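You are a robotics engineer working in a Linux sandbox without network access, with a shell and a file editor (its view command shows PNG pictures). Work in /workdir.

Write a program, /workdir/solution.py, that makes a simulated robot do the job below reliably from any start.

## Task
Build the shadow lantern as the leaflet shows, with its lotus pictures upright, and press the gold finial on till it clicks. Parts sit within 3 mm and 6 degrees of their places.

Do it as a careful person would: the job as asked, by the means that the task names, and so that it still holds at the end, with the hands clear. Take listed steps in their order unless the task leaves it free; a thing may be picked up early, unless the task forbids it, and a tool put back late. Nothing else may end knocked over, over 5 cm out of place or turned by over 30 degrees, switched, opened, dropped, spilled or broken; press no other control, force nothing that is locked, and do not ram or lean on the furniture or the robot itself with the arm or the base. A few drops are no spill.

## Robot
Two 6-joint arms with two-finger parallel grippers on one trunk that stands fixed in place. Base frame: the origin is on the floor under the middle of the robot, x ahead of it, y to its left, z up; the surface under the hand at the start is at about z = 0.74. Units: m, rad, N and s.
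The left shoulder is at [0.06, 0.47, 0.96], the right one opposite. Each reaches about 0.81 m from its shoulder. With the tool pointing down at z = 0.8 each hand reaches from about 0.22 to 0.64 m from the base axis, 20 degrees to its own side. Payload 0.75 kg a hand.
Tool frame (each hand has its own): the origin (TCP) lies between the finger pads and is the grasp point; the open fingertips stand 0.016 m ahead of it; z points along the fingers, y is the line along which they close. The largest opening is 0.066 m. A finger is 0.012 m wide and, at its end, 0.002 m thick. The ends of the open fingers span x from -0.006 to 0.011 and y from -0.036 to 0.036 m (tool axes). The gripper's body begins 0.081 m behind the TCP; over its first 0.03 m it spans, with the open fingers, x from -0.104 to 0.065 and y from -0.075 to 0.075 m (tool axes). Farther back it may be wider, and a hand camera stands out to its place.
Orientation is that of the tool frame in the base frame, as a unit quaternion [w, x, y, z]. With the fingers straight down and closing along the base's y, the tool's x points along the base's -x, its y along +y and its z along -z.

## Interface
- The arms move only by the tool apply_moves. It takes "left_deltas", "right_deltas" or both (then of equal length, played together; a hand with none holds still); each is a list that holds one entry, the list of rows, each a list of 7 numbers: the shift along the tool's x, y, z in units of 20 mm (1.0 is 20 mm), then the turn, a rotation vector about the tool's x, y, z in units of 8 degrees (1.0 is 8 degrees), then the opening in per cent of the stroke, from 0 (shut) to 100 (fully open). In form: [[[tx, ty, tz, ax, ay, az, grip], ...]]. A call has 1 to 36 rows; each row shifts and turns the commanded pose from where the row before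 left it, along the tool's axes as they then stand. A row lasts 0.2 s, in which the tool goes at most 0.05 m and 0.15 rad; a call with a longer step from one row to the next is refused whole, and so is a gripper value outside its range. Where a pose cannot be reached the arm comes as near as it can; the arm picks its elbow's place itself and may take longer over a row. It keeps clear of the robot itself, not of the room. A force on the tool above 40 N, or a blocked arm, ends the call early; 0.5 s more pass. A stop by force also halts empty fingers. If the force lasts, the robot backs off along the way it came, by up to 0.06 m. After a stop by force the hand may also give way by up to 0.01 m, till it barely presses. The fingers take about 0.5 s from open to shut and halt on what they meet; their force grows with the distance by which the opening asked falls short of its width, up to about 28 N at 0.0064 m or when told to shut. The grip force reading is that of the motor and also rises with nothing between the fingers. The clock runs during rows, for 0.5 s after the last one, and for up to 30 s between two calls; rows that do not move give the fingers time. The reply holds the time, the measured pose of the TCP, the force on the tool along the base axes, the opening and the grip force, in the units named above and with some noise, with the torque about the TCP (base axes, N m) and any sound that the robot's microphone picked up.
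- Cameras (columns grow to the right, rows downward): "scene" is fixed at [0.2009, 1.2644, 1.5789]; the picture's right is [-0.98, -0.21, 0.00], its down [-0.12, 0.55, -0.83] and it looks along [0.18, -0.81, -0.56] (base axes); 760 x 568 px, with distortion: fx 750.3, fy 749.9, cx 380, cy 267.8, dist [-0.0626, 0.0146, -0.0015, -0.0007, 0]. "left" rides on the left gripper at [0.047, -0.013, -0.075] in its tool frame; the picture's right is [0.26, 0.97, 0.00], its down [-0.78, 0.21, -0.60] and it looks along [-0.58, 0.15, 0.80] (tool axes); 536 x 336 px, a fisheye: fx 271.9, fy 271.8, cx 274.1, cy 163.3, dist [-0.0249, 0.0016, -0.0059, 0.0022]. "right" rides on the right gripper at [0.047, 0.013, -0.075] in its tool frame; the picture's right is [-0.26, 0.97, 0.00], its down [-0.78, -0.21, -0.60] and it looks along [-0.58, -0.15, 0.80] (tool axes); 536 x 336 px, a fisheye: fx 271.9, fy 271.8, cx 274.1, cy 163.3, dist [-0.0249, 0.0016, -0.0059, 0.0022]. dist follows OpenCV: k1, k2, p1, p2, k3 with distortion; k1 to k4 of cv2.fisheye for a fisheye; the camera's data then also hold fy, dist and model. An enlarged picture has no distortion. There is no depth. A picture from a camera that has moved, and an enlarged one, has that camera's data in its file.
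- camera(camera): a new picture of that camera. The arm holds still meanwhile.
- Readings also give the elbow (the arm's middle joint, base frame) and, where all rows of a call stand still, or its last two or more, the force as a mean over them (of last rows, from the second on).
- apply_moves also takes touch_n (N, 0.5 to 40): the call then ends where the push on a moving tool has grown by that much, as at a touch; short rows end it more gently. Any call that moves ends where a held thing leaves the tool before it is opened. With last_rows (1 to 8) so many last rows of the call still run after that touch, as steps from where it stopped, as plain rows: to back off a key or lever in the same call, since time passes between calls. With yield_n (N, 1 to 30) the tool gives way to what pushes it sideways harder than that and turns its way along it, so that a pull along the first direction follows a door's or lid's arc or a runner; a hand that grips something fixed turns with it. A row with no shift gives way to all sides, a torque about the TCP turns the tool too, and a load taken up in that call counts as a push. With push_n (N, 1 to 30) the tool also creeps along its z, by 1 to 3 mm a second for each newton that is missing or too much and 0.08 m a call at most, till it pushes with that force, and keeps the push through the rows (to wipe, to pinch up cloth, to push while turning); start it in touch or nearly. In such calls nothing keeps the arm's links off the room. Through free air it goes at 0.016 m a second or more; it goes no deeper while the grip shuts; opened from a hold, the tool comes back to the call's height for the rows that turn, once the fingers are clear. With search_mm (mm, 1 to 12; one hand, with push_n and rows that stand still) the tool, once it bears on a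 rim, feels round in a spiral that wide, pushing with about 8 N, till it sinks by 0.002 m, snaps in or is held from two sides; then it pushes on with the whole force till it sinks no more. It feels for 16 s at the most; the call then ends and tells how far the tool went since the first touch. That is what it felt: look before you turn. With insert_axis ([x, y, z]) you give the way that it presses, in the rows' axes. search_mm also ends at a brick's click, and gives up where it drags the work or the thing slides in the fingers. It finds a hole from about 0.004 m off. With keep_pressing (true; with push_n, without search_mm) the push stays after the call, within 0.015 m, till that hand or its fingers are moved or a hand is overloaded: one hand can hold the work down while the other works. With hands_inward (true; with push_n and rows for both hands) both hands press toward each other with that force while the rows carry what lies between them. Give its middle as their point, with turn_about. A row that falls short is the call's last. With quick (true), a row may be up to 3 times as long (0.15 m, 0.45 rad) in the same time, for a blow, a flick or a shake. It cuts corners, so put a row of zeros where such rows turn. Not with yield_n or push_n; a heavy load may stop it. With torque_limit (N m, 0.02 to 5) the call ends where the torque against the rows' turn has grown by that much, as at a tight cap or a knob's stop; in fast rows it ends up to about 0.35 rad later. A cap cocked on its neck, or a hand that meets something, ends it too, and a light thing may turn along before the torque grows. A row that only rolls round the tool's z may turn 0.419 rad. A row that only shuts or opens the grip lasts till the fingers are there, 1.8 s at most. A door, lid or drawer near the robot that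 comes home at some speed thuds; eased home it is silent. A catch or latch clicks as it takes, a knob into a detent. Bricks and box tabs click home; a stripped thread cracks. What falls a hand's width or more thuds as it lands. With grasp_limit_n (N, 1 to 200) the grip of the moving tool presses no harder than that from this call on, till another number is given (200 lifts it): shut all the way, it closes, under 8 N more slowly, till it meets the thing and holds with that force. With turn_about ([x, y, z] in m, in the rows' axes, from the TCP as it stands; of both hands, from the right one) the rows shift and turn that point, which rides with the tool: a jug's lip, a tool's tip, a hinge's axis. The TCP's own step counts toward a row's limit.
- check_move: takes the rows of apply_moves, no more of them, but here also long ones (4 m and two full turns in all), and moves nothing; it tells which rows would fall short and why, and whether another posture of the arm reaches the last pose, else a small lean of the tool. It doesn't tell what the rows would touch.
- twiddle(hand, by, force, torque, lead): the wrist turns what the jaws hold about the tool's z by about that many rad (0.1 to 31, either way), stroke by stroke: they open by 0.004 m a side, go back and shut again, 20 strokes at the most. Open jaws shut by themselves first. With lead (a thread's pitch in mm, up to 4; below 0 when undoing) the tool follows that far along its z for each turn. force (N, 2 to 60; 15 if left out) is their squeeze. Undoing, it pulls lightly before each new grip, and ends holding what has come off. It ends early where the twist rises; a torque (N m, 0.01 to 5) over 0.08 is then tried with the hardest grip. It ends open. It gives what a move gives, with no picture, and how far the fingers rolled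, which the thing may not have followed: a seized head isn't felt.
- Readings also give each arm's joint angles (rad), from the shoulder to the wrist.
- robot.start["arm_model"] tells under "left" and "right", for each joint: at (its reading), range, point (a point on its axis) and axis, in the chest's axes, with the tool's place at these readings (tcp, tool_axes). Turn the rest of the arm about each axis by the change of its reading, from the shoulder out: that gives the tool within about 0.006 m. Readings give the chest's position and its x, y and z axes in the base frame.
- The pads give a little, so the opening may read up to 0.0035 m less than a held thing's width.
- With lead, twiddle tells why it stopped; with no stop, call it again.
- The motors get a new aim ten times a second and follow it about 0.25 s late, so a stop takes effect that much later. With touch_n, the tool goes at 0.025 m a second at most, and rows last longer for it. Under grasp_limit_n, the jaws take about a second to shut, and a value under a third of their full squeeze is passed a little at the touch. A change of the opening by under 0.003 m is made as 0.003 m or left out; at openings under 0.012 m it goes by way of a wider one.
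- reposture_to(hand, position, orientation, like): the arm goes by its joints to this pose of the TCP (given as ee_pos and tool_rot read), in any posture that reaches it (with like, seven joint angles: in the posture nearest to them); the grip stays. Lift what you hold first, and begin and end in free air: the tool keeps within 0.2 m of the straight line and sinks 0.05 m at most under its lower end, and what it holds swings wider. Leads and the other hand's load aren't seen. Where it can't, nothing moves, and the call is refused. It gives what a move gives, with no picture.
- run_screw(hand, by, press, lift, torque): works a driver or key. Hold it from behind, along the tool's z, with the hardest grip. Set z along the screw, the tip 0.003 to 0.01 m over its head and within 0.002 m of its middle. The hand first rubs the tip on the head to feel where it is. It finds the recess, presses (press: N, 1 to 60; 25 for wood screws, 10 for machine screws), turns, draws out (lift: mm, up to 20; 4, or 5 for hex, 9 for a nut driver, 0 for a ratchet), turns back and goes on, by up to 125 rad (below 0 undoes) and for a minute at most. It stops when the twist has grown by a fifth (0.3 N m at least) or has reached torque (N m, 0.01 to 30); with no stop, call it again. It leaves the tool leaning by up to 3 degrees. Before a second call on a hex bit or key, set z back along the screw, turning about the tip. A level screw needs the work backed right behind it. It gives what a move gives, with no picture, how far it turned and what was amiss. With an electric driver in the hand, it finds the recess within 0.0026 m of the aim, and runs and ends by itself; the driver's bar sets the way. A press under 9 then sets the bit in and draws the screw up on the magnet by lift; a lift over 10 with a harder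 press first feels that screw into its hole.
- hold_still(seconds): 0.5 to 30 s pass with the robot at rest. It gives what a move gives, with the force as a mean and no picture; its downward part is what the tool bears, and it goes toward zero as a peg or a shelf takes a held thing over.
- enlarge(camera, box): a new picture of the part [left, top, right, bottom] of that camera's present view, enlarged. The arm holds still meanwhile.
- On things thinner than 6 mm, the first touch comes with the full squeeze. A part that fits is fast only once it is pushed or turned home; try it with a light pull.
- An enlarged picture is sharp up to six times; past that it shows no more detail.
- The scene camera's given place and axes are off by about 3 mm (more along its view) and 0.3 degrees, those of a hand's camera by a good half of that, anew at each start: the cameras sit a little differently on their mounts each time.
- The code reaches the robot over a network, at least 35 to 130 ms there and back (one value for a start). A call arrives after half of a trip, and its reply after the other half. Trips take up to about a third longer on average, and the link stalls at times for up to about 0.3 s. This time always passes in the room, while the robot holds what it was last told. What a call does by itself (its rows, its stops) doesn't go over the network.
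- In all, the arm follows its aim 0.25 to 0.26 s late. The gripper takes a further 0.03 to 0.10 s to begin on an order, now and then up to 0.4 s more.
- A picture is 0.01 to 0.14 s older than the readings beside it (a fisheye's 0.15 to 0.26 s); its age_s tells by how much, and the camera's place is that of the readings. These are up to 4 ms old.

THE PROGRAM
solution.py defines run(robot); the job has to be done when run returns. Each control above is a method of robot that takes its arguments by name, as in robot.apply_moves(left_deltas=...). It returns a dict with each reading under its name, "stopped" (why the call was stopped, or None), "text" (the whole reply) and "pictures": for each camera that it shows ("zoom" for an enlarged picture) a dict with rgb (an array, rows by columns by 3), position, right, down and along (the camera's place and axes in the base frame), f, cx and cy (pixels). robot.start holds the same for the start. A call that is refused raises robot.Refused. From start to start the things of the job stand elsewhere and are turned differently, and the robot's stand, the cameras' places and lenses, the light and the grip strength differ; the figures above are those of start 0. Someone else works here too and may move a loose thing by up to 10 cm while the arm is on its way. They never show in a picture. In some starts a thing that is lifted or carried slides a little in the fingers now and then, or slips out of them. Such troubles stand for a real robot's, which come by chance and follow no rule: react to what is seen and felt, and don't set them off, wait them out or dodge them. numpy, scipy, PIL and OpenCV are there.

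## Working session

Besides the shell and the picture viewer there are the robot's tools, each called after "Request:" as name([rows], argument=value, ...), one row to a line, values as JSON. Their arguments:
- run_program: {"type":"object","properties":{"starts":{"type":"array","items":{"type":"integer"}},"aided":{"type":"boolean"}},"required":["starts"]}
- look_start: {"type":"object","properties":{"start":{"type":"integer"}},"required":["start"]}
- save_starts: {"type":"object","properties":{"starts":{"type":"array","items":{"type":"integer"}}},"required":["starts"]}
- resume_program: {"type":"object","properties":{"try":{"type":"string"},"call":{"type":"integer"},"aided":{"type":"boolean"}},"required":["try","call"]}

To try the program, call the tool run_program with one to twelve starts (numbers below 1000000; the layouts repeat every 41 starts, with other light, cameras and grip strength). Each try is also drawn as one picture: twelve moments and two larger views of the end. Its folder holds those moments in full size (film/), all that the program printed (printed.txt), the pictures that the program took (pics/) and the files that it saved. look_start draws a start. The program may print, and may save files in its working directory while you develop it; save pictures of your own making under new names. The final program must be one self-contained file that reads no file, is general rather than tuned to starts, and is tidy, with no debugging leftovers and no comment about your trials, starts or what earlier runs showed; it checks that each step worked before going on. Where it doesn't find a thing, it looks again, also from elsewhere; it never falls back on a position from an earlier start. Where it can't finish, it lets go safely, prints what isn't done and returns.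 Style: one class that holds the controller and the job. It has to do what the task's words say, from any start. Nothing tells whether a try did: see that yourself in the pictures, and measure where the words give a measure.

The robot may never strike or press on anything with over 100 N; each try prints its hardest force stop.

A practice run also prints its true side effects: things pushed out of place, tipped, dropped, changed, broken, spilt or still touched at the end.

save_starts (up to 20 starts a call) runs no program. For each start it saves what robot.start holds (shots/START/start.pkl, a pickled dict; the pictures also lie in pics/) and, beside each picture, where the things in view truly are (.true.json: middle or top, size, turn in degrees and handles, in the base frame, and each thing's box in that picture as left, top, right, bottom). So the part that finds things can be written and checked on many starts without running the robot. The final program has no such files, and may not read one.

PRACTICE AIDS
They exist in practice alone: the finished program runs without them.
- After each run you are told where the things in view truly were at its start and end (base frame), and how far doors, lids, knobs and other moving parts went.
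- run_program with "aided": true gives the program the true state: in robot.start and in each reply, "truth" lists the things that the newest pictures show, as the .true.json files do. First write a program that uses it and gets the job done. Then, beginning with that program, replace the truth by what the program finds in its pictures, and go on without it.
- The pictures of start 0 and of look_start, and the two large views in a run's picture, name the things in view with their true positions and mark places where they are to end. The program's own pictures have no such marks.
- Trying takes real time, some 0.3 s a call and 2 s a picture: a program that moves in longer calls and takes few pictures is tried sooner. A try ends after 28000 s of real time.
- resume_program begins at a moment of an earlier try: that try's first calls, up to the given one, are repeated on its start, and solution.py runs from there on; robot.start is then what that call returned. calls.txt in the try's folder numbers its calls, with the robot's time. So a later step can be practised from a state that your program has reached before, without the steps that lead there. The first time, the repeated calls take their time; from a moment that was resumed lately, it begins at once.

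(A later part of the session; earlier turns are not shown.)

```bash
cd /workdir; cat src/a_geometry.py src/b_vision.py
```

```text
"""Builds the shadow lantern with two arms, guided by the two hand cameras.

The arms are first calibrated on pictures of the lantern base and the table is surveyed. Each part is then
found by fitting a model to its edges, picked up, passed on where one grasp cannot do both ends of the trip,
lined up over its seat while the other hand watches, lowered, and checked.
"""
from functools import lru_cache
from itertools import product
from types import SimpleNamespace as Record

import cv2
import numpy as np
from scipy.optimize import least_squares
from scipy.sparse.csgraph import dijkstra
from scipy.spatial import ConvexHull
from scipy.spatial.transform import Rotation

MM = 0.001
DEGREE = np.pi / 180
X, Y, Z = range(3)
RED, WOOD, WHITE, GOLD, DARK = range(5)
TABLE = 0.74
STROKE = 0.066


# Poses: 4 x 4 matrices, singly or in batches.

def shift(x=0.0, y=0.0, z=0.0):
    x, y, z = np.broadcast_arrays(x, y, z)
    pose = np.tile(np.eye(4), x.shape + (1, 1))
    pose[..., X, 3], pose[..., Y, 3], pose[..., Z, 3] = x, y, z
    return pose


def turn(axis, angle):
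    i, j = (axis + 1) % 3, (axis + 2) % 3
    pose = np.tile(np.eye(4), np.shape(angle) + (1, 1))
    pose[..., i, i] = pose[..., j, j] = np.cos(angle)
    pose[..., j, i] = np.sin(angle)
    pose[..., i, j] = -np.sin(angle)
    return pose


def inverse(pose):
    result = pose.copy()
    result[..., :3, :3] = np.swapaxes(pose[..., :3, :3], -1, -2)
    result[..., :3, 3:] = -result[..., :3, :3] @ pose[..., :3, 3:]
    return result


def apply(pose, points):
    return points @ np.swapaxes(pose[..., :3, :3], -1, -2) + pose[..., None, :3, 3]


def nudged(pose, change):
    """The pose shifted by change[:3] and turned about its own origin by the rotation vector change[3:]."""
    result = pose.copy()
    result[:3, :3] = Rotation.from_rotvec(change[3:]).as_matrix() @ pose[:3, :3]
    result[:3, 3] += change[:3]
    return result


def difference(pose, other):
    """The change that nudges other onto pose."""
    rotation = Rotation.from_matrix(pose[..., :3, :3] @ np.swapaxes(other[..., :3, :3], -1, -2))
    return np.concatenate([pose[..., :3, 3] - other[..., :3, 3], rotation.as_rotvec()], axis=-1)


def length(vectors):
    return np.linalg.norm(vectors, axis=-1)


def ramp(values, zero, one):
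    return np.clip((values - zero) / (one - zero), 0, 1)


def disc(radius, step):
    """Level shifts on a grid, within a radius."""
    line = np.arange(-round(radius / step), round(radius / step) + 1) * step
    shifts = np.array(list(product(line, line, [0])))
    return shifts[length(shifts) <= radius + 1e-9]


# Shapes: unions of convex solids, given in millimetres.

def block(width, depth, bottom, top, x=0, y=0):
    return np.array(list(product((x - width / 2, x + width / 2), (y - depth / 2, y + depth / 2), (bottom, top))))


def circle(radius, z, x=0, y=0, sides=24):
    angles = (np.arange(sides) + 0.5) * 2 * np.pi / sides
    return np.column_stack([x + radius * np.cos(angles), y + radius * np.sin(angles), np.full(sides, z)])


def lathe(*profile, sides=24):
    return np.vstack([circle(radius, z, sides=sides) for radius, z in profile])


def square(*profile):
    return np.vstack([block(width, width, z, z)[::2] for width, z in profile])


def solid(corners, colour=None, spacing=6):
    """A convex solid with its faces, its edges (matched in pictures if it has a colour) and points on them."""
    corners = np.asarray(corners, float) * MM
    hull = ConvexHull(corners)
    normals = hull.equations[:, :3]
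    edges = np.array([[corners[face[k - 1]], corners[face[k - 2]], normals[i], normals[j], normals[i] + normals[j]]
                      for i, face in enumerate(hull.simplices) for k, j in enumerate(hull.neighbors[i])
                      if j > i and normals[i] @ normals[j] < 1 - 1e-6])
    points = np.vstack([np.linspace(a, b, int(length(b - a) / (spacing * MM)) + 2) for a, b in edges[:, :2]])
    points = points[np.unique(np.round(points / (2 * MM)), axis=0, return_index=True)[1]]
    return bounded(Record(planes=np.unique(hull.equations.round(6), axis=0), edges=edges, points=points,
                          corners=corners[hull.vertices], colour=colour))


def bounded(item):
    item.low, item.high = item.corners.min(0), item.corners.max(0)
    item.centre = (item.low + item.high) / 2
    item.radius = length(item.corners - item.centre).max()
    return item


def model(*solids, holes=(), marks=()):
    """A shape made of solids; holes are the rims of openings in its red faces, marks those of golden patches."""
    groups = [(item.edges, item.colour, False) for item in solids if item.colour is not None]
    for rims, colour, sign in (holes, RED, 1), (marks, GOLD, -1):
        for rim in rims:
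            ends = rim * MM, np.roll(rim, 1, axis=0) * MM
            up = np.tile([0, 0, 1], (len(rim), 1))
            groups.append((np.stack([*ends, up, up, sign * (ends[0].mean(0) - ends[0])], axis=1), colour, True))
    return bounded(Record(solids=solids, corners=np.vstack([item.corners for item in solids]),
                          edges=np.array([edge for edges, _, _ in groups for edge in edges]),
                          colours=np.array([colour for edges, colour, _ in groups for _ in edges]),
                          rims=np.array([rim for edges, _, rim in groups for _ in edges])))


def body(name, shape, pose=np.eye(4), parent=None):
    return Record(name=name, shape=shape, pose=pose, parent=parent)


def world(node):
    return node.pose if node.parent is None else world(node.parent) @ node.pose


def rides_on(node, carrier):
    return node is carrier or (node.parent is not None and rides_on(node.parent, carrier))


def attach(node, parent):
    node.pose = world(node) if parent is None else inverse(world(parent)) @ world(node)
    node.parent = parent


CORNERS = [(55, 55), (55, -55), (-55, -55), (-55, 55)]
BASE = model(solid(block(155.4, 155.4, 0, 7.5), DARK), solid(block(147.8, 147.8, 7.5, 27.3), RED),
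             solid(lathe((2, 27.3), (2, 118), sides=4)),
             holes=[circle(15.8, 27.3, x) for x in (-27, 27)] + [circle(11.9, 27.3, *xy, 4) for xy in CORNERS])
LIGHT = model(solid(lathe((14, 0), (15, 1), (15, 32.5), (14, 33.5)), WHITE),
              solid(lathe((2.6, 33.5), (4.3, 38), (0.8, 47), sides=12), GOLD))
DRUM = model(solid(lathe((29, 0), (29, 56)), WHITE), marks=[circle(27.3, 56)])
POST = model(solid(square((13.3, 0), (16, 1.4), (16, 138.6), (13.3, 140)), RED),
             solid(lathe((3.65, 140), (3.65, 149), (1.2, 155), sides=12), WOOD))
PANEL = model(solid(block(100.6, 3.8, 0, 118), WOOD))
ROOF = model(solid(block(148, 148, 0, 6), RED), solid(square((92, 6), (26, 30)), RED),
             solid(lathe((11.5, 30), (11.5, 44)), RED),
             solid(lathe((3.6, 44), (3.6, 52), (2.6, 53), sides=12), WOOD),
             holes=[circle(4.8, 6, *xy, 12) for xy in CORNERS])
FINIAL = model(solid(lathe((8.5, 0), (8.5, 12), sides=16), GOLD),
               solid(lathe((8.5, 12), (11, 17), (10.5, 22), (7, 28), (2, 34), sides=16), GOLD))
BOARD = model(solid(block(260, 300, 0, 10), WOOD))
POST_SLOTS = list(product((-90, -30, 30, 90), [105]))
POST_RACK = model(solid(block(215, 34, 10, 26, 0, 105)))
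PANEL_SLOTS = list(product((-66, 66), (41, 111)))
PANEL_RACK = model(*[solid(block(80, 25, 10, 26, *xy)) for xy in PANEL_SLOTS])
LEAFLET = model(solid(np.vstack([block(420, 3, 0, 0, 0, -76), block(420, 3, 265, 265, 0, 76)]), WHITE),
                solid(np.vstack([block(400, 180, 0, 0, 0, 25), block(400, 1, 240, 240, 0, 70)])))
FURNITURE = [body("table", model(solid(block(2000, 3000, 600, TABLE / MM, 500), spacing=3000))),
             body("platform", model(solid(block(600, 1250, 600, 835, -130), spacing=3000))),
             body("next table", model(solid(block(1000, 600, 600, 1020, 650, -940), spacing=3000))),
             *[body("shoulder", model(solid(block(300, 180, 835, 1000, 0, y), spacing=30))) for y in (-470, 470)]]
UPPER_ARM = model(solid(block(130, 100, 0, 340, 25), spacing=25))
FOREARM = model(solid(block(80, 90, -40, 320), spacing=20))
PALM = [solid(block(64, 152, -108, -70, -6), spacing=8), solid(block(56, 60, -200, -108, -8), spacing=12),
        solid(block(75, 42, -136, -90, -75.5), spacing=10), solid(block(39, 50, -92, -78, 45.5), spacing=10)]


@lru_cache(maxsize=None)
def fingers(narrow, wide):
    """The room that the fingers take at all openings from narrow to wide (whole millimetres)."""
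    sections = [(16, 0, 11, 0, 2), (0, -9, 15, 0, 10), (-42, -32, 32, 4, 28), (-70, -26, 26, 6, 28)]
    return model(*[solid([(x, side * y, z) for z, back, front, inner, outer in pair for x in (back, front)
                          for y in (narrow / 2 + inner, wide / 2 + outer)], spacing=5)
                   for side in (-1, 1) for pair in zip(sections, sections[1:])])


@lru_cache(maxsize=None)
def gripper(narrow, wide):
    return model(*fingers(narrow, wide).solids, *PALM)


# Distances and lines of sight.

def outside(item, points):
    return np.maximum(item.low - points, points - item.high).max(-1)


def distance(item, points, reach):
    """For each row of points, how near it comes to a solid (negative inside), counted up to reach."""
    gaps = np.minimum(outside(item, points), reach)
    near = gaps < reach
    gaps[near] = np.maximum(gaps[near], (points[near] @ item.planes[:, :3].T + item.planes[:, 3]).max(1))
    return np.minimum(gaps.min(1), reach)


def clearance(shape, poses, bodies, reach=0.03):
    """For each pose of a shape, its distance from the nearest of the bodies, counted up to reach."""
    gaps = np.full(len(poses), reach)
    for other in bodies:
        local = inverse(world(other)) @ poses
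        close = np.flatnonzero(outside(other.shape, apply(local, shape.centre)[:, 0]) < shape.radius + reach)
        for own in shape.solids if len(close) else ():
            corners = apply(local[close], own.corners)
            low, high = corners.min(1), corners.max(1)
            for item in other.shape.solids:
                near = close[(np.maximum(item.low - high, low - item.high).max(1) < gaps[close]) & (gaps[close] > 0)]
                if len(near):
                    there = distance(item, apply(local[near], own.points), reach)
                    back = distance(own, apply(inverse(local[near]), item.points), reach)
                    gaps[near] = np.minimum(gaps[near], np.minimum(there, back))
    return gaps


def hidden(eye, points, bodies):
    """Which of the points the bodies hide from the eye."""
    covered = np.zeros(len(points), bool)
    for other in bodies:
        local = inverse(world(other))
        start = apply(local, eye)[0]
        rays = apply(local, points) - start
        squares = (rays * rays).sum(1)

        def passing(item):
            along = np.clip(rays @ (item.centre - start) / squares, 0, 1)
            return np.flatnonzero(~covered & (length(start + rays * along[:, None] - item.centre) < item.radius))

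        for item in other.shape.solids if len(passing(other.shape)) else ():
            near = passing(item)
            slopes = rays[near] @ item.planes[:, :3].T
            steps = -(item.planes @ np.append(start, 1) + 1e-4) / np.where(np.abs(slopes) < 1e-12, 1e-12, slopes)
            covered[near] = (np.where(slopes < 0, steps, 0).max(1, initial=0)
                             < np.where(slopes >= 0, steps, 1).min(1, initial=1))
    return covered


# Kinematics. Joint angles are signed so that both arms share them; the wrist is always bent the same way.

UPPER, CRANK, HAND = 0.3, 0.06, 0.2
CRANK_ANGLE = np.arctan2(CRANK, UPPER)
LOWEST = np.array([-2.2, -1.5, 0.62, -2.95, 0.3, -2.95])
HIGHEST = np.array([2.2, 1.14, 2.6, 2.95, 2.0, 2.95])
HOME = np.array([0, -0.6, 1.85, 0, 1.6, 0])
FRICTION = np.array([6, 11, 8, 3, 3, 6]) * 1e-3


def links(arm, joints):
    """The poses of the upper arm, the forearm and the tool."""
    q = np.moveaxis(joints, -1, 0)
    upper = shift(*arm.shoulder) @ turn(Z, q[0]) @ turn(Y, q[1])
    fore = upper @ shift(CRANK, 0, UPPER) @ turn(Y, q[2]) @ turn(Z, q[3])
    return upper, fore, fore @ shift(z=UPPER) @ turn(Y, q[4]) @ turn(Z, q[5]) @ shift(z=HAND)


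def forward(arm, joints):
    return links(arm, joints)[2]


def solve(arm, tool):
    """The joint angles for a pose of the tool; out of reach, those of the stretched arm."""
    x, y, z = np.moveaxis(tool[..., :3, 3] - HAND * tool[..., :3, Z] - arm.shoulder, -1, 0)
    upper = np.hypot(CRANK, UPPER)
    bend = np.arccos(np.clip((x * x + y * y + z * z - upper ** 2 - UPPER ** 2) / (2 * upper * UPPER), -1, 1))
    waist = np.arctan2(y, x)
    lean = np.arctan2(np.hypot(x, y), z) - np.arctan2(UPPER * np.sin(bend), upper + UPPER * np.cos(bend))
    rest = turn(Y, -lean - bend) @ turn(Z, -waist) @ tool
    return np.stack([waist, lean - CRANK_ANGLE, bend + CRANK_ANGLE, np.arctan2(rest[..., Y, Z], rest[..., X, Z]),
                     np.arccos(np.clip(rest[..., Z, Z], -1, 1)), np.arctan2(rest[..., Z, Y], -rest[..., Z, X])], -1)


def strain(joints):
    """How awkward a posture is: infinite beyond the working range, growing towards its ends."""
    room = np.minimum(joints - LOWEST, HIGHEST - joints)
    cost = ramp(room, 0.35, 0) ** 2 @ [1, 1, 2, 1, 2, 1] + 0.15 * np.abs(joints[..., [3, 5]]).sum(-1)
    return np.where(room.min(-1) > 0, cost, np.inf)


def sag(joints):
    """How far the arm's weight turns each joint beyond its aim."""
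    angles = joints[1] + CRANK_ANGLE, joints[1] + joints[2], joints[3], joints[4]
    (upper, slope, roll, wrist), (_, level, straight, ahead) = np.sin(angles), np.cos(angles)
    elbow = 9 * slope + 2.6 * (slope * ahead + level * straight * wrist)
    return 1e-3 * np.array([0, 21 * upper + 0.9 * elbow, elbow, -9 * slope * roll * wrist,
                            4.4 * (level * wrist + slope * straight * ahead), 0])


def between(start, end):
    """Closely spaced postures on the straight way from start to end."""
    return np.linspace(start, end, int((np.abs(end - start) * [1, 1, 1, 0.5, 0.5, 0.3]).max() / 0.025) + 2)


def rows_needed(tools):
    """How many rows each step between the poses takes at full speed."""
    steps = difference(tools[1:], tools[:-1])
    return np.maximum(length(steps[:, :3]) / 0.046, length(steps[:, 3:]) / 0.14)


def paced(arm, start, end):
    """One posture a row on the straight way from start to end, starting and stopping gently."""
    postures = between(start, end)
    times = np.append(0, np.cumsum(rows_needed(forward(arm, postures))))
    progress = np.cumsum([0.4, *np.ones(int(times[-1] * 1.05)), 0.45, 0.15, 0])
    shares = np.interp(progress / progress[-1] * times[-1], times, np.linspace(0, 1, len(times)))
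    return start + np.outer(shares, end - start)


# Vision: models are sought by their outlines and then fitted to the edges in the pictures.

def colour_maps(image):
    """How much each pixel looks like each of the colours."""
    hue, saturation, value = np.moveaxis(cv2.cvtColor(image, cv2.COLOR_RGB2HSV), -1, 0)
    hue = (hue + 90) % 360 - 90
    lit = ramp(value, 0.06, 0.14)
    warm = ramp(hue, 16, 26) * ramp(hue, 80, 65) * lit
    return [ramp(hue, -45, -30) * ramp(hue, 24, 14) * ramp(saturation, 0.18, 0.3) * lit,
            warm * ramp(saturation, 0.12, 0.22),
            ramp(saturation - 0.08 * warm, 0.28, 0.15) * ramp(value, 0.2, 0.35),
            warm * ramp(saturation, 0.38, 0.58),
            ramp(value, 0.4, 0.25) * ramp(saturation * value, 0.12, 0.07)]


def make_view(name, picture, pose, blockers):
    image = cv2.GaussianBlur(picture["rgb"].astype(np.float32) / 255, (0, 0), 0.7)
    return Record(name=name, pose=pose, parent=None, image=image, colours=colour_maps(image), blockers=blockers,
                  focal=picture["f"], centre=np.array([picture["cx"], picture["cy"]]))


def project(view, points):
    """Pixels and depths of points."""
    local = (points - view.pose[:3, 3]) @ view.pose[:3, :3]
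    depth = np.maximum(local[..., 2], MM)
    return view.focal * local[..., :2] / depth[..., None] + view.centre, depth


def in_picture(view, pixels):
    return np.all((pixels > 4) & (pixels < np.array(view.image.shape[1::-1]) - 5), axis=-1)


def read(image, pixels):
    pixels = pixels.astype(np.float32)
    return cv2.remap(image, pixels[..., 0], pixels[..., 1], cv2.INTER_LINEAR, borderMode=cv2.BORDER_REPLICATE)


def edge_points(view, thing, scene, count=200):
    """Points on the edges of a thing that the view should show, with their outward normals in the picture."""
    shape, pose = thing.shape, world(thing)
    eye = apply(inverse(pose), view.pose[:3, 3])[0]
    rays = eye - shape.edges[:, 0]
    facing = np.einsum("nkj,nj->nk", shape.edges[:, 2:4], rays / length(rays)[:, None])
    contour = (facing[:, 0] > 0) != (facing[:, 1] > 0)
    sharp = (shape.edges[:, 2] * shape.edges[:, 3]).sum(1) < 0.6
    drawn = np.flatnonzero(contour | ((facing.min(1) > 0.1) & (sharp | shape.rims)))
    ends = project(view, apply(pose, shape.edges[drawn, :2]))[0]
    spans = np.append(0, np.cumsum(np.minimum(length(ends[:, 0] - ends[:, 1]), 1500)))
    step = np.clip(spans[-1] / count, 2.5, 2000 / count)
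    places = np.interp(np.arange(step / 2, spans[-1], step), spans, np.arange(len(spans)))
    index = drawn[places.astype(int)]
    start, end, _, _, outward = np.moveaxis(shape.edges[index], 1, 0)
    local = start + (end - start) * (places % 1)[:, None]
    across = np.cross(local - eye, end - start)
    across *= (np.where((across * outward).sum(1) < 0, -1, 1) / (length(across) + 1e-12))[:, None]
    points = apply(pose, local)
    pixels, depths = project(view, points)
    normals = (across @ pose[:3, :3].T @ view.pose[:3, :3])[:, :2]
    seen = in_picture(view, pixels) & (depths > 0.02)
    seen[seen] = ~hidden(view.pose[:3, 3], points[seen], [thing, *scene, *view.blockers])
    beyond = apply(pose, eye + 2 * (local + across * MM - eye))[seen]
    telling = (contour[index[seen]] & ~hidden(view.pose[:3, 3], beyond, [thing])) | shape.rims[index[seen]]
    return Record(view=view, thing=thing, local=local[seen], points=points[seen], pixels=pixels[seen],
                  scale=view.focal / depths[seen], normals=(normals / (length(normals)[:, None] + 1e-12))[seen],
                  colours=shape.colours[index[seen]], rims=shape.rims[index[seen]], telling=telling)


def match(edges, reach):
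    """Finds for each edge point the best edge in the picture within reach (in metres) along its normal."""
    view, normals = edges.view, edges.normals
    edges.reach = int(np.clip(reach * np.median(edges.scale), 3, 40))
    steps = np.arange(-edges.reach - 3, edges.reach + 4.0)
    lines = edges.pixels[:, None] + normals[:, None] * steps[:, None]
    sideways = normals[:, None, ::-1] * [1.5, -1.5]
    profiles = sum(read(view.image, lines + k * sideways) for k in (-1, 0, 1)) / 3
    contrast = length(profiles[:, 4:-2] - profiles[:, 2:-4])
    own_colour = np.choose(edges.colours[:, None], colour_maps(profiles))[:, 1:-5]
    quality = ramp(contrast / (0.15 + profiles[:, 3:-3].max(2)), 0, 0.15) * (0.1 + 0.9 * own_colour)
    holes = edges.rims & (edges.colours == RED)
    quality[holes[:, None] & (profiles[:, 5:-1].sum(2) > profiles[:, 1:-5].sum(2))] = 0
    peaks = (contrast[:, 1:-1] >= contrast[:, :-2]) & (contrast[:, 1:-1] > contrast[:, 2:])
    scores = quality[:, 1:-1] * peaks * np.exp(-(steps[4:-4] / edges.reach) ** 2)
    rows, best = np.arange(len(scores)), scores.argmax(1) + 1
    before, peak, after = (contrast[rows, best + k] for k in (-1, 0, 1))
    fine = np.clip(0.5 * (before - after) / np.minimum(before - 2 * peak + after, -1e-6), -0.5, 0.5)
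    edges.offsets = steps[best + 3] + fine
    edges.weights = quality[rows, best] * (scores.max(1) > 0) * (quality[rows, best] > 0.2)
    return edges


def matches(views, things, scene, reach):
    found = [edge_points(view, thing, scene) for view in views for thing in things]
    return [match(edges, reach) for edges in found if len(edges.points) > 2]


def fit(views, things, free, scene, reaches=(6 * MM, 3 * MM, 1.5 * MM, 0.8 * MM)):
    """Moves the free nodes, given with the spread of their six coordinates, till the things match the views."""
    nodes = [node for node, _ in free]
    starts = np.array([node.pose for node in nodes])
    prior = np.concatenate([spread for _, spread in free]) ** -2.0
    for reach in reaches:
        found = matches(views, things, scene, reach)
        for round_ in range(5):
            normal = np.diag(prior)
            pull = prior * difference(starts, np.array([node.pose for node in nodes])).ravel()
            for edges in found:
                view, points = edges.view, apply(world(edges.thing), edges.local)
                pixels, depths = project(view, points)
                misses = ((edges.pixels - pixels) * edges.normals).sum(1) + edges.offsets
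                outward = (edges.normals * (pixels - view.centre)).sum(1)
                slopes = np.column_stack([view.focal * edges.normals, -outward]) / depths[:, None]
                slopes = slopes @ view.pose[:3, :3].T
                jacobian = np.zeros((len(points), len(prior)))
                for k, node in enumerate(nodes):
                    sign = int(rides_on(edges.thing, node)) - int(view is node)
                    if sign:
                        axes = np.eye(3) if node.parent is None else world(node.parent)[:3, :3]
                        levers = np.cross(points - world(node)[:3, 3], slopes)
                        jacobian[:, 6 * k:6 * k + 6] = sign * np.hstack([slopes @ axes, levers @ axes])
                noise = max(0.6, 0.15 * MM * edges.scale.mean(), edges.reach / 3 * 0.7 ** round_)
                weights = 0.3 * edges.weights / (noise + misses ** 2 / noise) ** 2
                normal = normal + jacobian.T @ (jacobian * weights[:, None])
                pull = pull + jacobian.T @ (weights * misses)
            for node, change in zip(nodes, np.linalg.solve(normal, pull).reshape(-1, 6)):
                node.pose = nudged(node.pose, change)


def agreement(views, things, scene):
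    """The share of the things' outlines and rims that the views bear out."""
    hits = total = 0
    for edges in matches(views, things, scene, MM):
        close = np.abs(edges.offsets) < np.maximum(1, 0.4 * MM * edges.scale)
        hits += (ramp(edges.weights, 0.2, 0.5) * close)[edges.telling].sum()
        total += edges.telling.sum()
    return hits / max(total, 20)


def seek(views, things, scene, poses, shifts, margin):
    """Tries the first thing at all poses and shifts; returns for each pose its best contrast and shifted pose."""
    results = []
    for pose in poses:
        things[0].pose = pose
        contrast, total = np.zeros(len(shifts)), 10
        for view, thing in product(views, things):
            edges = edge_points(view, thing, scene, 80)
            for colour in set(edges.colours[edges.telling]):
                use = edges.telling & (edges.colours == colour)
                pixels = project(view, edges.points[use, None] + shifts)[0]
                step = (edges.normals * np.maximum(margin * edges.scale, 2)[:, None])[use, None]
                change = read(view.colours[colour], pixels - step) - read(view.colours[colour], pixels + step)
                contrast += (change * in_picture(view, pixels)).sum(0)
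                total += use.sum()
        results.append((contrast.max() / total, shift(*shifts[contrast.argmax()]) @ pose))
    return sorted(results, key=lambda result: -result[0])


def patches(views, colour, height, size, scene, count):
    """The places above the table where the views agree on a patch of this colour and size that is not yet known."""
    cell = 0.004
    places = np.stack(np.meshgrid(np.arange(0.17, 0.9, cell), np.arange(-0.58, 0.7, cell), TABLE + height), -1)[:, :, 0]
    votes, voters = np.zeros((2, *places.shape[:2]), np.float32)
    for view in views:
        unknown = np.ones(view.image.shape[:2], np.float32)
        for thing in [*scene, *view.blockers]:
            for item in thing.shape.solids:
                pixels, depths = project(view, apply(world(thing), item.corners))
                if depths.min() > 0.01:
                    cv2.fillConvexPoly(unknown, cv2.convexHull(pixels.round().astype(np.int32)), 0)
        pixels = project(view, places)[0]
        valid = read(cv2.erode(unknown, np.ones((5, 5))), pixels) * in_picture(view, pixels)
        votes += valid * read(view.colours[colour], pixels)
        voters += valid
    cells = round(size / cell) | 1
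    shares = votes / (voters + 0.5)
    scores = cv2.blur(shares, (cells, cells)) - 0.7 * cv2.blur(shares, (3 * cells, 3 * cells))
    found = []
    while len(found) < count and scores.max() > 0.12:
        found.append(places[np.unravel_index(scores.argmax(), scores.shape)])
        scores[length(places - found[-1]) < max(size, 0.03)] = 0
    return found
```

```bash
cd /workdir; cat src/c_kinds.py src/d_motion.py src/e_survey.py src/f_job.py
```

```text
# Helpers for looking.

UNSURVEYED = [body("unsurveyed table", model(solid(block(900, 2000, 600, 925, 620), spacing=3000))),
              body("unsurveyed back", model(solid(block(500, 2000, 600, 1020, 830), spacing=3000)))]


def spread(level, height, tilt, yaw):
    """How far a pose may be off: along x and y and along z in millimetres, in tilt and in yaw in degrees."""
    return np.array([level * MM, level * MM, height * MM, tilt * DEGREE, tilt * DEGREE, yaw * DEGREE])


def yawed(pose, first, last, step):
    """A pose turned about the vertical through its origin by a range of angles in degrees."""
    return [nudged(pose, [0, 0, 0, 0, 0, angle * DEGREE]) for angle in np.arange(first, last + step / 2, step)]


def around(centre, radius):
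    """Points that mark out a level square."""
    return centre + radius * np.array([[0, 0, 0], [1, 0, 0], [-1, 0, 0], [0, 1, 0], [0, -1, 0]])


def make_arm(name, start):
    picture = start["pictures"][name]
    camera = shift(*picture["position"])
    camera[:3, :3] = Rotation.from_matrix(np.column_stack([picture[k] for k in ("right", "down", "along")])).as_matrix()
    mount = inverse(read_pose(start, name)) @ camera
    return Record(name=name, shoulder=np.array([0.06, 0.47 if name == "left" else -0.47, 0.96]), parent=None,
                  offsets=np.zeros(6), given_mount=mount, mount=mount, lens=picture, load=None, grip=100,
                  rising=np.ones(6, int), lag=np.array([-FRICTION, FRICTION]))


def read_pose(reply, name):
    pose = shift(*reply[name + "_ee_pos"])
    pose[:3, :3] = Rotation.from_quat(np.roll(reply[name + "_tool_rot"], -1)).as_matrix()
    return pose


def lens_pixels(arm, cameras, points):
    """Where points lie in the hand camera's own fisheye picture."""
    local = apply(inverse(cameras), points)
    radii = length(local[..., :2])[..., None] + 1e-9
    angles = local[..., :2] / radii * np.arctan2(radii, local[..., 2:])
    return arm.lens["f"] * angles + [arm.lens["cx"], arm.lens["cy"]]


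def in_band(arm, cameras, points):
    """Which points lie in the band of the hand camera's view that the fingers leave free."""
    across, down = np.moveaxis(lens_pixels(arm, cameras, points), -1, 0)
    return (np.abs(across - arm.lens["cx"]) < 0.66 * arm.lens["f"]) & (down > 0) & (down < arm.lens["cy"])


def directions(eyes, points):
    rays = eyes[..., None, :] - points
    return rays / length(rays)[..., None]


def novelty(arm, centre, earlier):
    """A merit for cameras that look at a point from other sides and postures than earlier ones."""
    def merit(cameras, postures):
        before = (forward(arm, np.array(earlier)) @ arm.mount)[:, :3, 3]
        sides = length(directions(cameras[:, :3, 3], centre) - directions(before, centre)[:, 0])
        return (2 * sides + 0.6 * np.minimum(length(postures[:, None] - np.array(earlier)), 2.5)).min(1)
    return merit if earlier else None


def showing(views, thing, scene, count=5):
    """The views that show a thing best."""
    points = apply(world(thing), (thing.shape.corners[::3] + thing.shape.centre) / 2)
    ratings = []
    for view in views:
        pixels, depths = project(view, points)
        seen = in_picture(view, pixels)
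        seen[seen] = ~hidden(view.pose[:3, 3], points[seen], [x for x in scene if x is not thing] + view.blockers)
        ratings.append(seen.mean() * view.focal / length(points.mean(0) - view.pose[:3, 3]))
    return [views[k] for k in np.argsort(ratings)[::-1][:count] if ratings[k] > 0]


def resting(shape, rotation, x, y, floor):
    """The pose in which a shape, so turned, has its middle over a point and just touches a floor."""
    middle = apply(rotation, shape.centre)[0]
    return shift(x - middle[X], y - middle[Y], floor - apply(rotation, shape.corners)[:, Z].min()) @ rotation


def stances(tilts, period=360, step=30):
    """Rotations by which a part may lie: tilts of its axis and turns about the vertical, in degrees."""
    return [turn(Z, yaw * DEGREE) @ turn(X, tilt * DEGREE)
            for tilt in tilts for yaw in (range(0, period, step) if tilt % 180 or period < 360 else [0])]


# The kinds of parts. A cue is the colour, height and size of a patch that gives one away.

KINDS = {
    "tea light": Record(shape=LIGHT, cues=[(WHITE, 0.025, 0.022)], stances=stances((0, 70, 90))),
    "drum": Record(shape=DRUM, cues=[(GOLD, 0.06, 0.045)], stances=stances((0, 17), step=45)),
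    "post": Record(shape=POST, cues=[(RED, 0.015, 0.014)], stances=stances([90], step=8)),
    "panel": Record(shape=PANEL, cues=[(GOLD, 0.008, 0.08)], stances=stances([90], step=8)),
    "roof": Record(shape=ROOF, cues=[(RED, 0.025, 0.12)], stances=stances([0], 90, 6)),
    "finial": Record(shape=FINIAL, cues=[(GOLD, 0.015, 0.016)], stances=stances((0, 90, 110))),
}


class LanternBuilder:
    """Controls both arms and builds the lantern."""

    def __init__(self, robot):
        self.robot = robot
        self.random = np.random.default_rng(0)
        self.arms = [make_arm(name, robot.start) for name in ("left", "right")]
        self.things = []
        self.keep_out = FURNITURE + UNSURVEYED
        self.base = body("base", BASE)
        self.parts = [Record(name=f"{name} {k + 1}", kind=kind, shape=kind.shape, pose=None, parent=None)
                      for (name, kind), count in zip(KINDS.items(), (2, 1, 4, 4, 1, 1)) for k in range(count)]
        self.note(robot.start)

    # Moving the arms.

    def note(self, reply):
        """Takes over the readings of a reply."""
        for arm in self.arms:
            arm.reading = read_pose(reply, arm.name)
            arm.angles = reply[arm.name + "_joint angles"]
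            arm.width = reply[arm.name + "_width"]
            arm.joints = solve(arm, arm.reading) + arm.offsets
            arm.pose = forward(arm, arm.joints)
        self.reply = reply

    def other(self, arm):
        return self.arms[arm is self.arms[0]]

    def bodies(self, arm):
        width = round(arm.width / MM)
        shapes = UPPER_ARM, FOREARM, gripper(width, width)
        return [body(arm.name, shape, pose) for shape, pose in zip(shapes, links(arm, arm.joints))]

    def obstacles(self, *ignored):
        return self.keep_out + [thing for thing in self.things if not any(rides_on(thing, x) for x in ignored)]

    def room(self, arm, postures):
        """For each posture, the distance of the arm and its load from everything else."""
        upper, fore, tool = links(arm, postures)
        other_arm = self.bodies(self.other(arm))
        obstacles = self.obstacles(arm) + other_arm
        gaps = [clearance(self.bodies(arm)[2].shape, tool, obstacles), clearance(FOREARM, fore, obstacles),
                clearance(UPPER_ARM, upper, other_arm)]
        if arm.load:
            gaps.append(clearance(arm.load.shape, tool @ arm.load.pose, obstacles))
        return np.min(gaps, axis=0)

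    def synchronise(self, arm):
        """Gives the arm an absolute aim near its present pose, so that relative rows start from a known one."""
        tool = shift(z=0.01) @ arm.reading
        self.note(self.robot.reposture_to(hand=arm.name, position=tool[:3, 3].tolist(), like=arm.angles,
                                          orientation=np.roll(Rotation.from_matrix(tool[:3, :3]).as_quat(), 1).tolist()))
        arm.aim, arm.wish = solve(arm, tool), arm.joints

    def follow(self, arm, path, pause=1, **options):
        """Leads the arm through postures, aiming ahead of each joint by the lag that friction and weight cause."""
        aims = [arm.aim]
        for joints in path:
            arm.rising = np.where(np.abs(joints - arm.wish) > 1e-4, joints > arm.wish, arm.rising)
            arm.wish = joints
            aim = joints - arm.offsets - sag(joints) + np.choose(arm.rising, arm.lag)
            count = int(rows_needed(forward(arm, np.array([aims[-1], aim])))[0]) + 1
            aims.extend(np.linspace(aims[-1], aim, count + 1)[1:])
        arm.aim = aims[-1]
        tools = forward(arm, np.array(aims + [arm.aim] * pause))
        steps = difference(inverse(tools[:-1]) @ tools[1:], np.eye(4))
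        rows = np.column_stack([steps[:, :3] / 0.02, steps[:, 3:] / (8 * DEGREE), np.full(len(steps), arm.grip)])
        for first in range(0, len(rows), 36):
            self.note(self.robot.apply_moves(**{arm.name + "_deltas": [rows[first:first + 36].tolist()]}, **options))
            if self.reply["stopped"]:
                raise RuntimeError(f"the {arm.name} arm was stopped: {self.reply['stopped']}")

    def route(self, arm, goal, margin=0.02):
        """The stops of a free way to a posture, or None."""
        ends = np.array([arm.wish, goal])
        tools = forward(arm, ends)
        end_gaps = self.room(arm, ends)
        lifted = solve(arm, shift(z=np.array([[0.03], [0.07], [0.12], [0.18]])) @ tools).reshape(-1, 6)
        share = self.random.choice([0, 0.5, 1], (60, 1))
        raised = ends[0] + share * (goal - ends[0]) + self.random.normal([0, -0.35, 0.1, 0, 0, 0], 0.25, (60, 6))
        stops = np.vstack([lifted, raised, HOME])
        stops = np.vstack([ends, stops[np.isfinite(strain(stops))]])

        def free(postures):
            away = length(forward(arm, postures)[:, None, :3, 3] - tools[:, :3, 3])
            return self.room(arm, postures) >= np.minimum(margin, (end_gaps - MM + 0.2 * away).min(1))

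        if free(between(*ends)).all():
            return [goal]
        stops = stops[free(stops)]
        costs = length((stops[:, None] - stops) * [1, 1, 1, 0.4, 0.4, 0.2]) + 0.2
        costs[0, 1] = 0
        cleared = set()
        for _ in range(80):
            before = dijkstra(costs, indices=0, return_predecessors=True)[1]
            if before[1] < 0:
                break
            chain = [1]
            while chain[0]:
                chain.insert(0, before[chain[0]])
            for leg in zip(chain, chain[1:]):
                if leg not in cleared and not free(between(*stops[list(leg)])).all():
                    costs[leg] = 0
                    break
                cleared.add(leg)
            else:
                return list(stops[chain[1:]])
        return None

    def travel(self, arm, goal, pause=0):
        """Takes the arm to a posture on a free way; tells whether there was one."""
        stops = self.route(arm, goal)
        if stops:
            self.follow(arm, np.vstack([paced(arm, *leg) for leg in zip([arm.wish] + stops, stops)]), pause)
        return bool(stops)

    def park(self, arm):
        if np.abs(arm.wish - HOME).max() > 0.1 and not self.travel(arm, HOME):
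            raise RuntimeError(f"the {arm.name} arm has no free way back")

    def glide(self, arm, tool, step=0.005, pause=1):
        """Moves the tool in a straight line."""
        start = forward(arm, arm.wish)
        change = difference(tool, start)
        count = int(max(length(change[:3]), 0.15 * length(change[3:])) / step) + 1
        path = [nudged(start, change * (k + 1) / count) for k in range(count)]
        self.follow(arm, solve(arm, np.array(path)), pause)

    def settle(self, arm, tool, point, tolerance):
        """Lowers the tool onto a pose, again and again, learning the joints' lag till a point of it is on target."""
        goal = solve(arm, tool)
        back = solve(arm, shift(z=0.012) @ tool) - goal
        back = np.copysign(np.maximum(np.abs(back), 0.003), back)
        if np.abs(goal + back - arm.wish).max() > 0.1:
            self.glide(arm, shift(z=0.012) @ tool, 0.01)
        for stroke in range(6):
            self.follow(arm, goal + np.outer([1, 1, 0.75, 0.5, 0.25, 0], back), pause=2)
            miss = (apply(arm.pose, point) - apply(tool, point))[0]
            if (length(miss[:2]) < tolerance and abs(miss[Z]) < 2 * tolerance) or stroke == 5:
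                break
            arm.lag[arm.rising, range(6)] += (goal - arm.joints) / (1 + 0.6 * stroke)

    # Looking.

    def enlarge(self, arm, left, top, size):
        picture = self.robot.enlarge(camera=arm.name, box=[left, top, left + size, top + size])["pictures"]["zoom"]
        width = round(arm.width / MM)
        blockers = [body("fingers", fingers(width, width), arm.pose)] + self.bodies(self.other(arm))
        return make_view(arm.name, picture, arm.pose @ arm.mount, blockers)

    def snap(self, arm, points):
        """An enlarged picture of the part of the hand camera's view that holds the points."""
        frame = np.array(arm.lens["rgb"].shape[1::-1])
        pixels = np.clip(lens_pixels(arm, arm.pose @ arm.mount, points), 0, frame)
        size = int(np.clip(np.ptp(pixels, axis=0).max(), frame[0] / 6, frame[1]))
        left, top = np.clip((pixels.min(0) + pixels.max(0) - size) / 2, 0, frame - size).astype(int).tolist()
        return self.enlarge(arm, left, top, size)

    def panorama(self, arm):
        """Enlarged pictures of the band of the hand camera's view that lies beyond the fingers."""
        size, middle = round(0.72 * arm.lens["f"]), round(arm.lens["cx"])
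        return [self.enlarge(arm, left, 0, size) for left in (middle + size // 16 - size, middle - size // 16)]

    def vantage(self, arm, points, distance, slopes, merit=None, ignored=()):
        """Takes the hand camera where it sees the points from about a distance, at a slope from the vertical within
        a range of degrees; merit rates the candidate cameras and postures. Tells whether it got there."""
        count = 4000
        bearings, rolls = self.random.uniform(-np.pi, np.pi, (2, count))
        ranges = self.random.uniform(1, 1.4, count)
        cameras = (shift(*points.mean(0)) @ turn(Z, bearings) @ turn(Y, np.pi - self.random.uniform(*slopes, count) * DEGREE)
                   @ shift(z=-distance * ranges) @ turn(Z, rolls) @ turn(X, -19 * DEGREE))
        postures = solve(arm, cameras @ inverse(arm.mount))
        costs = 0.3 * strain(postures) + 2 * ranges + 0.25 * length(postures - arm.wish)
        usable = np.isfinite(costs)
        if not usable.any():
            return False
        cameras, postures, costs = cameras[usable], postures[usable], costs[usable]
        if merit:
            costs -= merit(cameras, postures)
        best = np.argsort(costs)[:300]
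        best = best[self.room(arm, postures[best]) > 0.025][:40]
        blockers = [thing for thing in self.things if thing not in ignored] + self.bodies(self.other(arm))
        costs[best] += [6 * hidden(cameras[k, :3, 3], points, blockers).mean() for k in best]
        return any(self.travel(arm, postures[k], pause=2) for k in best[np.argsort(costs[best])][:4])

    def locate(self, views, things, poses, radius, leeway, tries=2):
        """Seeks the first of the things within a radius of some poses and fits it; returns how well the views agree."""
        step = max(radius / 10, 1.5 * MM)
        scene = self.things + [thing for thing in things if thing not in self.things]
        results = []
        for _, things[0].pose in seek(views, things, scene, poses, disc(radius, step), step)[:tries]:
            fit(views, things, [(things[0], leeway)], scene, np.geomspace(2.5 * step, 0.8 * MM, 5))
            results.append((agreement(views, things, scene), things[0].pose))
        score, things[0].pose = max(results, key=lambda result: result[0])
        return score

    # Calibration and survey.

    def sight_base(self, arm, view, doubt):
        """The pose of the base in a view whose own pose is in doubt by so many metres, or None."""
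        trial, results = body("trial", BASE), []
        if self.base in self.things:
            guesses = [yawed(self.base.pose, -12, 12, 6) if doubt > 0.02 else [self.base.pose]]
        else:
            spots = patches([view], RED, 0.027, 0.13, [], 3)
            guesses = [yawed(shift(x, y, TABLE), first, first + 84, 6) for x, y, _ in spots for first in (-45, -135)]
        known, self.things = self.things, []
        for poses in guesses:
            score = self.locate([view], [trial], poses, doubt, spread(30, 30, 5, 5))
            results.append((score, inverse(view.pose) @ trial.pose))
        self.things = known
        score, seen = max(results, key=lambda result: result[0], default=(0, None))
        return seen if score > 0.55 else None

    def adjust(self, sightings):
        """Finds the joint offsets, camera mounts and pose of the base that explain all sightings of the base."""
        start = self.base.pose
        priors = np.concatenate([np.full(6, 0.04), spread(2, 2, 0.2, 0.2)] * 2 + [spread(200, 0.01, 0.001, 30)])

        def misses(values):
            result = [values / priors]
            for arm, own in zip(self.arms, values[:24].reshape(2, 12)):
                for joints, seen in sightings[arm.name]:
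                    camera = forward(arm, joints + own[:6]) @ nudged(arm.given_mount, own[6:])
                    result.append(difference(camera @ seen, nudged(start, values[24:])) / spread(0.4, 0.4, 0.12, 0.12))
            return np.concatenate(result)

        rough = least_squares(misses, np.zeros(30), x_scale=priors).x
        values = least_squares(misses, rough, x_scale=priors, loss="soft_l1", f_scale=2).x
        self.base.pose = nudged(start, values[24:])
        for arm, own in zip(self.arms, values[:24].reshape(2, 12)):
            arm.wish = arm.wish + own[:6] - arm.offsets
            arm.offsets, arm.mount = own[:6], nudged(arm.given_mount, own[6:])
        self.note(self.reply)

    def calibrate(self):
        """Looks at the base from many postures to learn where the tools and cameras truly are."""
        sightings = {arm.name: [] for arm in self.arms}
        for arm in self.arms:
            own, earlier = sightings[arm.name], []
            while len(own) < 7:
                if len(earlier) == 20:
                    raise LookupError("the lantern base was not found")
                found = self.base in self.things
                doubt = 0.06 if len(own) < 2 else 0.03 if len(own) < 4 else 0.012
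                centre = self.base.pose[:3, 3] + [0, 0, 0.02] if found else np.array([0.45, 0.07, TABLE])
                points = around(centre, 0.1 + doubt if found else 0.25)
                self.vantage(arm, points, 0.27 if own else 0.36, (0, 55) if own else (0, 35), novelty(arm, centre, earlier))
                earlier.append(arm.joints)
                view = self.snap(arm, points)
                seen = self.sight_base(arm, view, doubt)
                if seen is not None:
                    if not found:
                        guess = view.pose @ seen
                        self.base.pose = shift(*guess[:2, 3], TABLE) @ turn(Z, np.arctan2(guess[Y, X], guess[X, X]))
                        self.things.append(self.base)
                    own.append((arm.joints - arm.offsets, seen))
                    self.adjust(sightings)
            self.park(arm)

    def overview(self):
        """Pictures of the whole table, each part of it from several sides."""
        views = []
        for arm in self.arms:
            side = np.sign(arm.shoulder[Y])
            cells = np.array(list(product(np.arange(0.2, 0.7, 0.04), 0.06 + side * np.arange(0, 0.57, 0.04), [TABLE])))
            earlier = []

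            def gain(cameras):
                rays = directions(cameras[:, :3, 3], cells)
                worth = in_band(arm, cameras, cells) * ramp(rays[..., Z], 0.55, 0.8)
                for seen, old_rays in earlier:
                    worth *= 1 - seen * (1 - 0.4 * ramp(length(rays - old_rays), 0, 0.5))
                return worth

            for x, y in (0.33, 0.4), (0.55, 0.4), (0.55, 0.18), (0.33, 0.18), (0.44, 0.3):
                centre = np.array([[x, 0.06 + side * y, TABLE]])
                if self.vantage(arm, centre, 0.36, (0, 40), lambda cameras, _: 25 * gain(cameras).mean(1)):
                    camera = arm.pose @ arm.mount
                    earlier.append((in_band(arm, camera, cells), directions(camera[:3, 3], cells)))
                    views += self.panorama(arm)
            self.coverage = sum(seen for seen, _ in earlier).reshape(13, -1)
            self.park(arm)
        return views

    def floor(self, x, y):
        """The height of the table or board at a point."""
        boards = [thing for thing in self.things if thing.shape is BOARD]
        on_board = any(outside(BOARD, apply(inverse(world(board)), np.array([x, y, TABLE + 0.005])))[0] < 0
                       for board in boards)
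        return TABLE + on_board * BOARD.high[Z]

    def spots(self, views, cue, count):
        return patches(views, *cue, [thing for thing in self.things if thing.shape is not BOARD], count)

    def find(self, part, views):
        """Looks for a loose part in the views and, if it is there, takes it into the scene."""
        results = []
        for cue in part.kind.cues:
            for x, y, _ in self.spots(views, cue, 5):
                poses = [resting(part.shape, stance, x, y, self.floor(x, y)) for stance in part.kind.stances]
                part.pose = poses[0]
                score = self.locate(showing(views, part, self.things, 4), [part], poses, 0.012 + cue[2] / 5,
                                    spread(10, 10, 15, 15), tries=3)
                results.append((score, part.pose))
                if score > 0.75:
                    break
        score, part.pose = max(results, key=lambda result: result[0], default=(0, None))
        if score > 0.5:
            self.things.append(part)
        return score > 0.5

    def find_board(self, views, kind, rack, slots):
        """Looks for the board whose rack holds the parts of a kind."""
        board = body(kind + " board", BOARD)
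        parts = [part for part in self.parts if part.kind is KINDS[kind]]
        for part, slot in zip(parts, slots):
            part.pose, part.parent = shift(*np.array([*slot, 10]) * MM), board
        results = []
        for x, y, _ in self.spots(views, (WOOD, 0.01, 0.24), 3):
            if self.floor(x, y) == TABLE:
                board.pose = shift(x, y, TABLE) @ turn(Z, -np.pi / 2)
                near = showing(views, board, self.things, 8)
                self.locate(near, [board, *parts], yawed(board.pose, -20, 20, 4), 0.07, spread(10, 2, 0.2, 3), 1)
                results.append((agreement(near, parts, self.things + parts), board.pose))
        score, board.pose = max(results, key=lambda result: result[0], default=(0, None))
        if score > 0.3:
            self.things += [board, body(kind + " rack", rack, parent=board), *parts]
            for part in parts:
                attach(part, None)
                fit(showing(views, part, self.things), [part], [(part, spread(1.5, 1, 1.5, 1))], self.things)
        return score > 0.3

    def find_leaflet(self, views):
        leaflet = body("leaflet", LEAFLET, shift(0.7, self.base.pose[Y, 3], TABLE) @ turn(Z, -np.pi / 2))
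        near = showing(views, leaflet, self.things, 8)
        self.locate(near, [leaflet], yawed(leaflet.pose, -24, 24, 6), 0.16, spread(20, 2, 0.3, 5))
        score = self.locate(near, [leaflet], [leaflet.pose], 0.03, spread(10, 2, 0.5, 3))
        if score > 0.3:
            self.things.append(leaflet)
        return score > 0.3

    def run(self):
        for arm in self.arms:
            self.synchronise(arm)
            self.park(arm)
        self.calibrate()
        self.overview()


def run(robot):
    LanternBuilder(robot).run()
```

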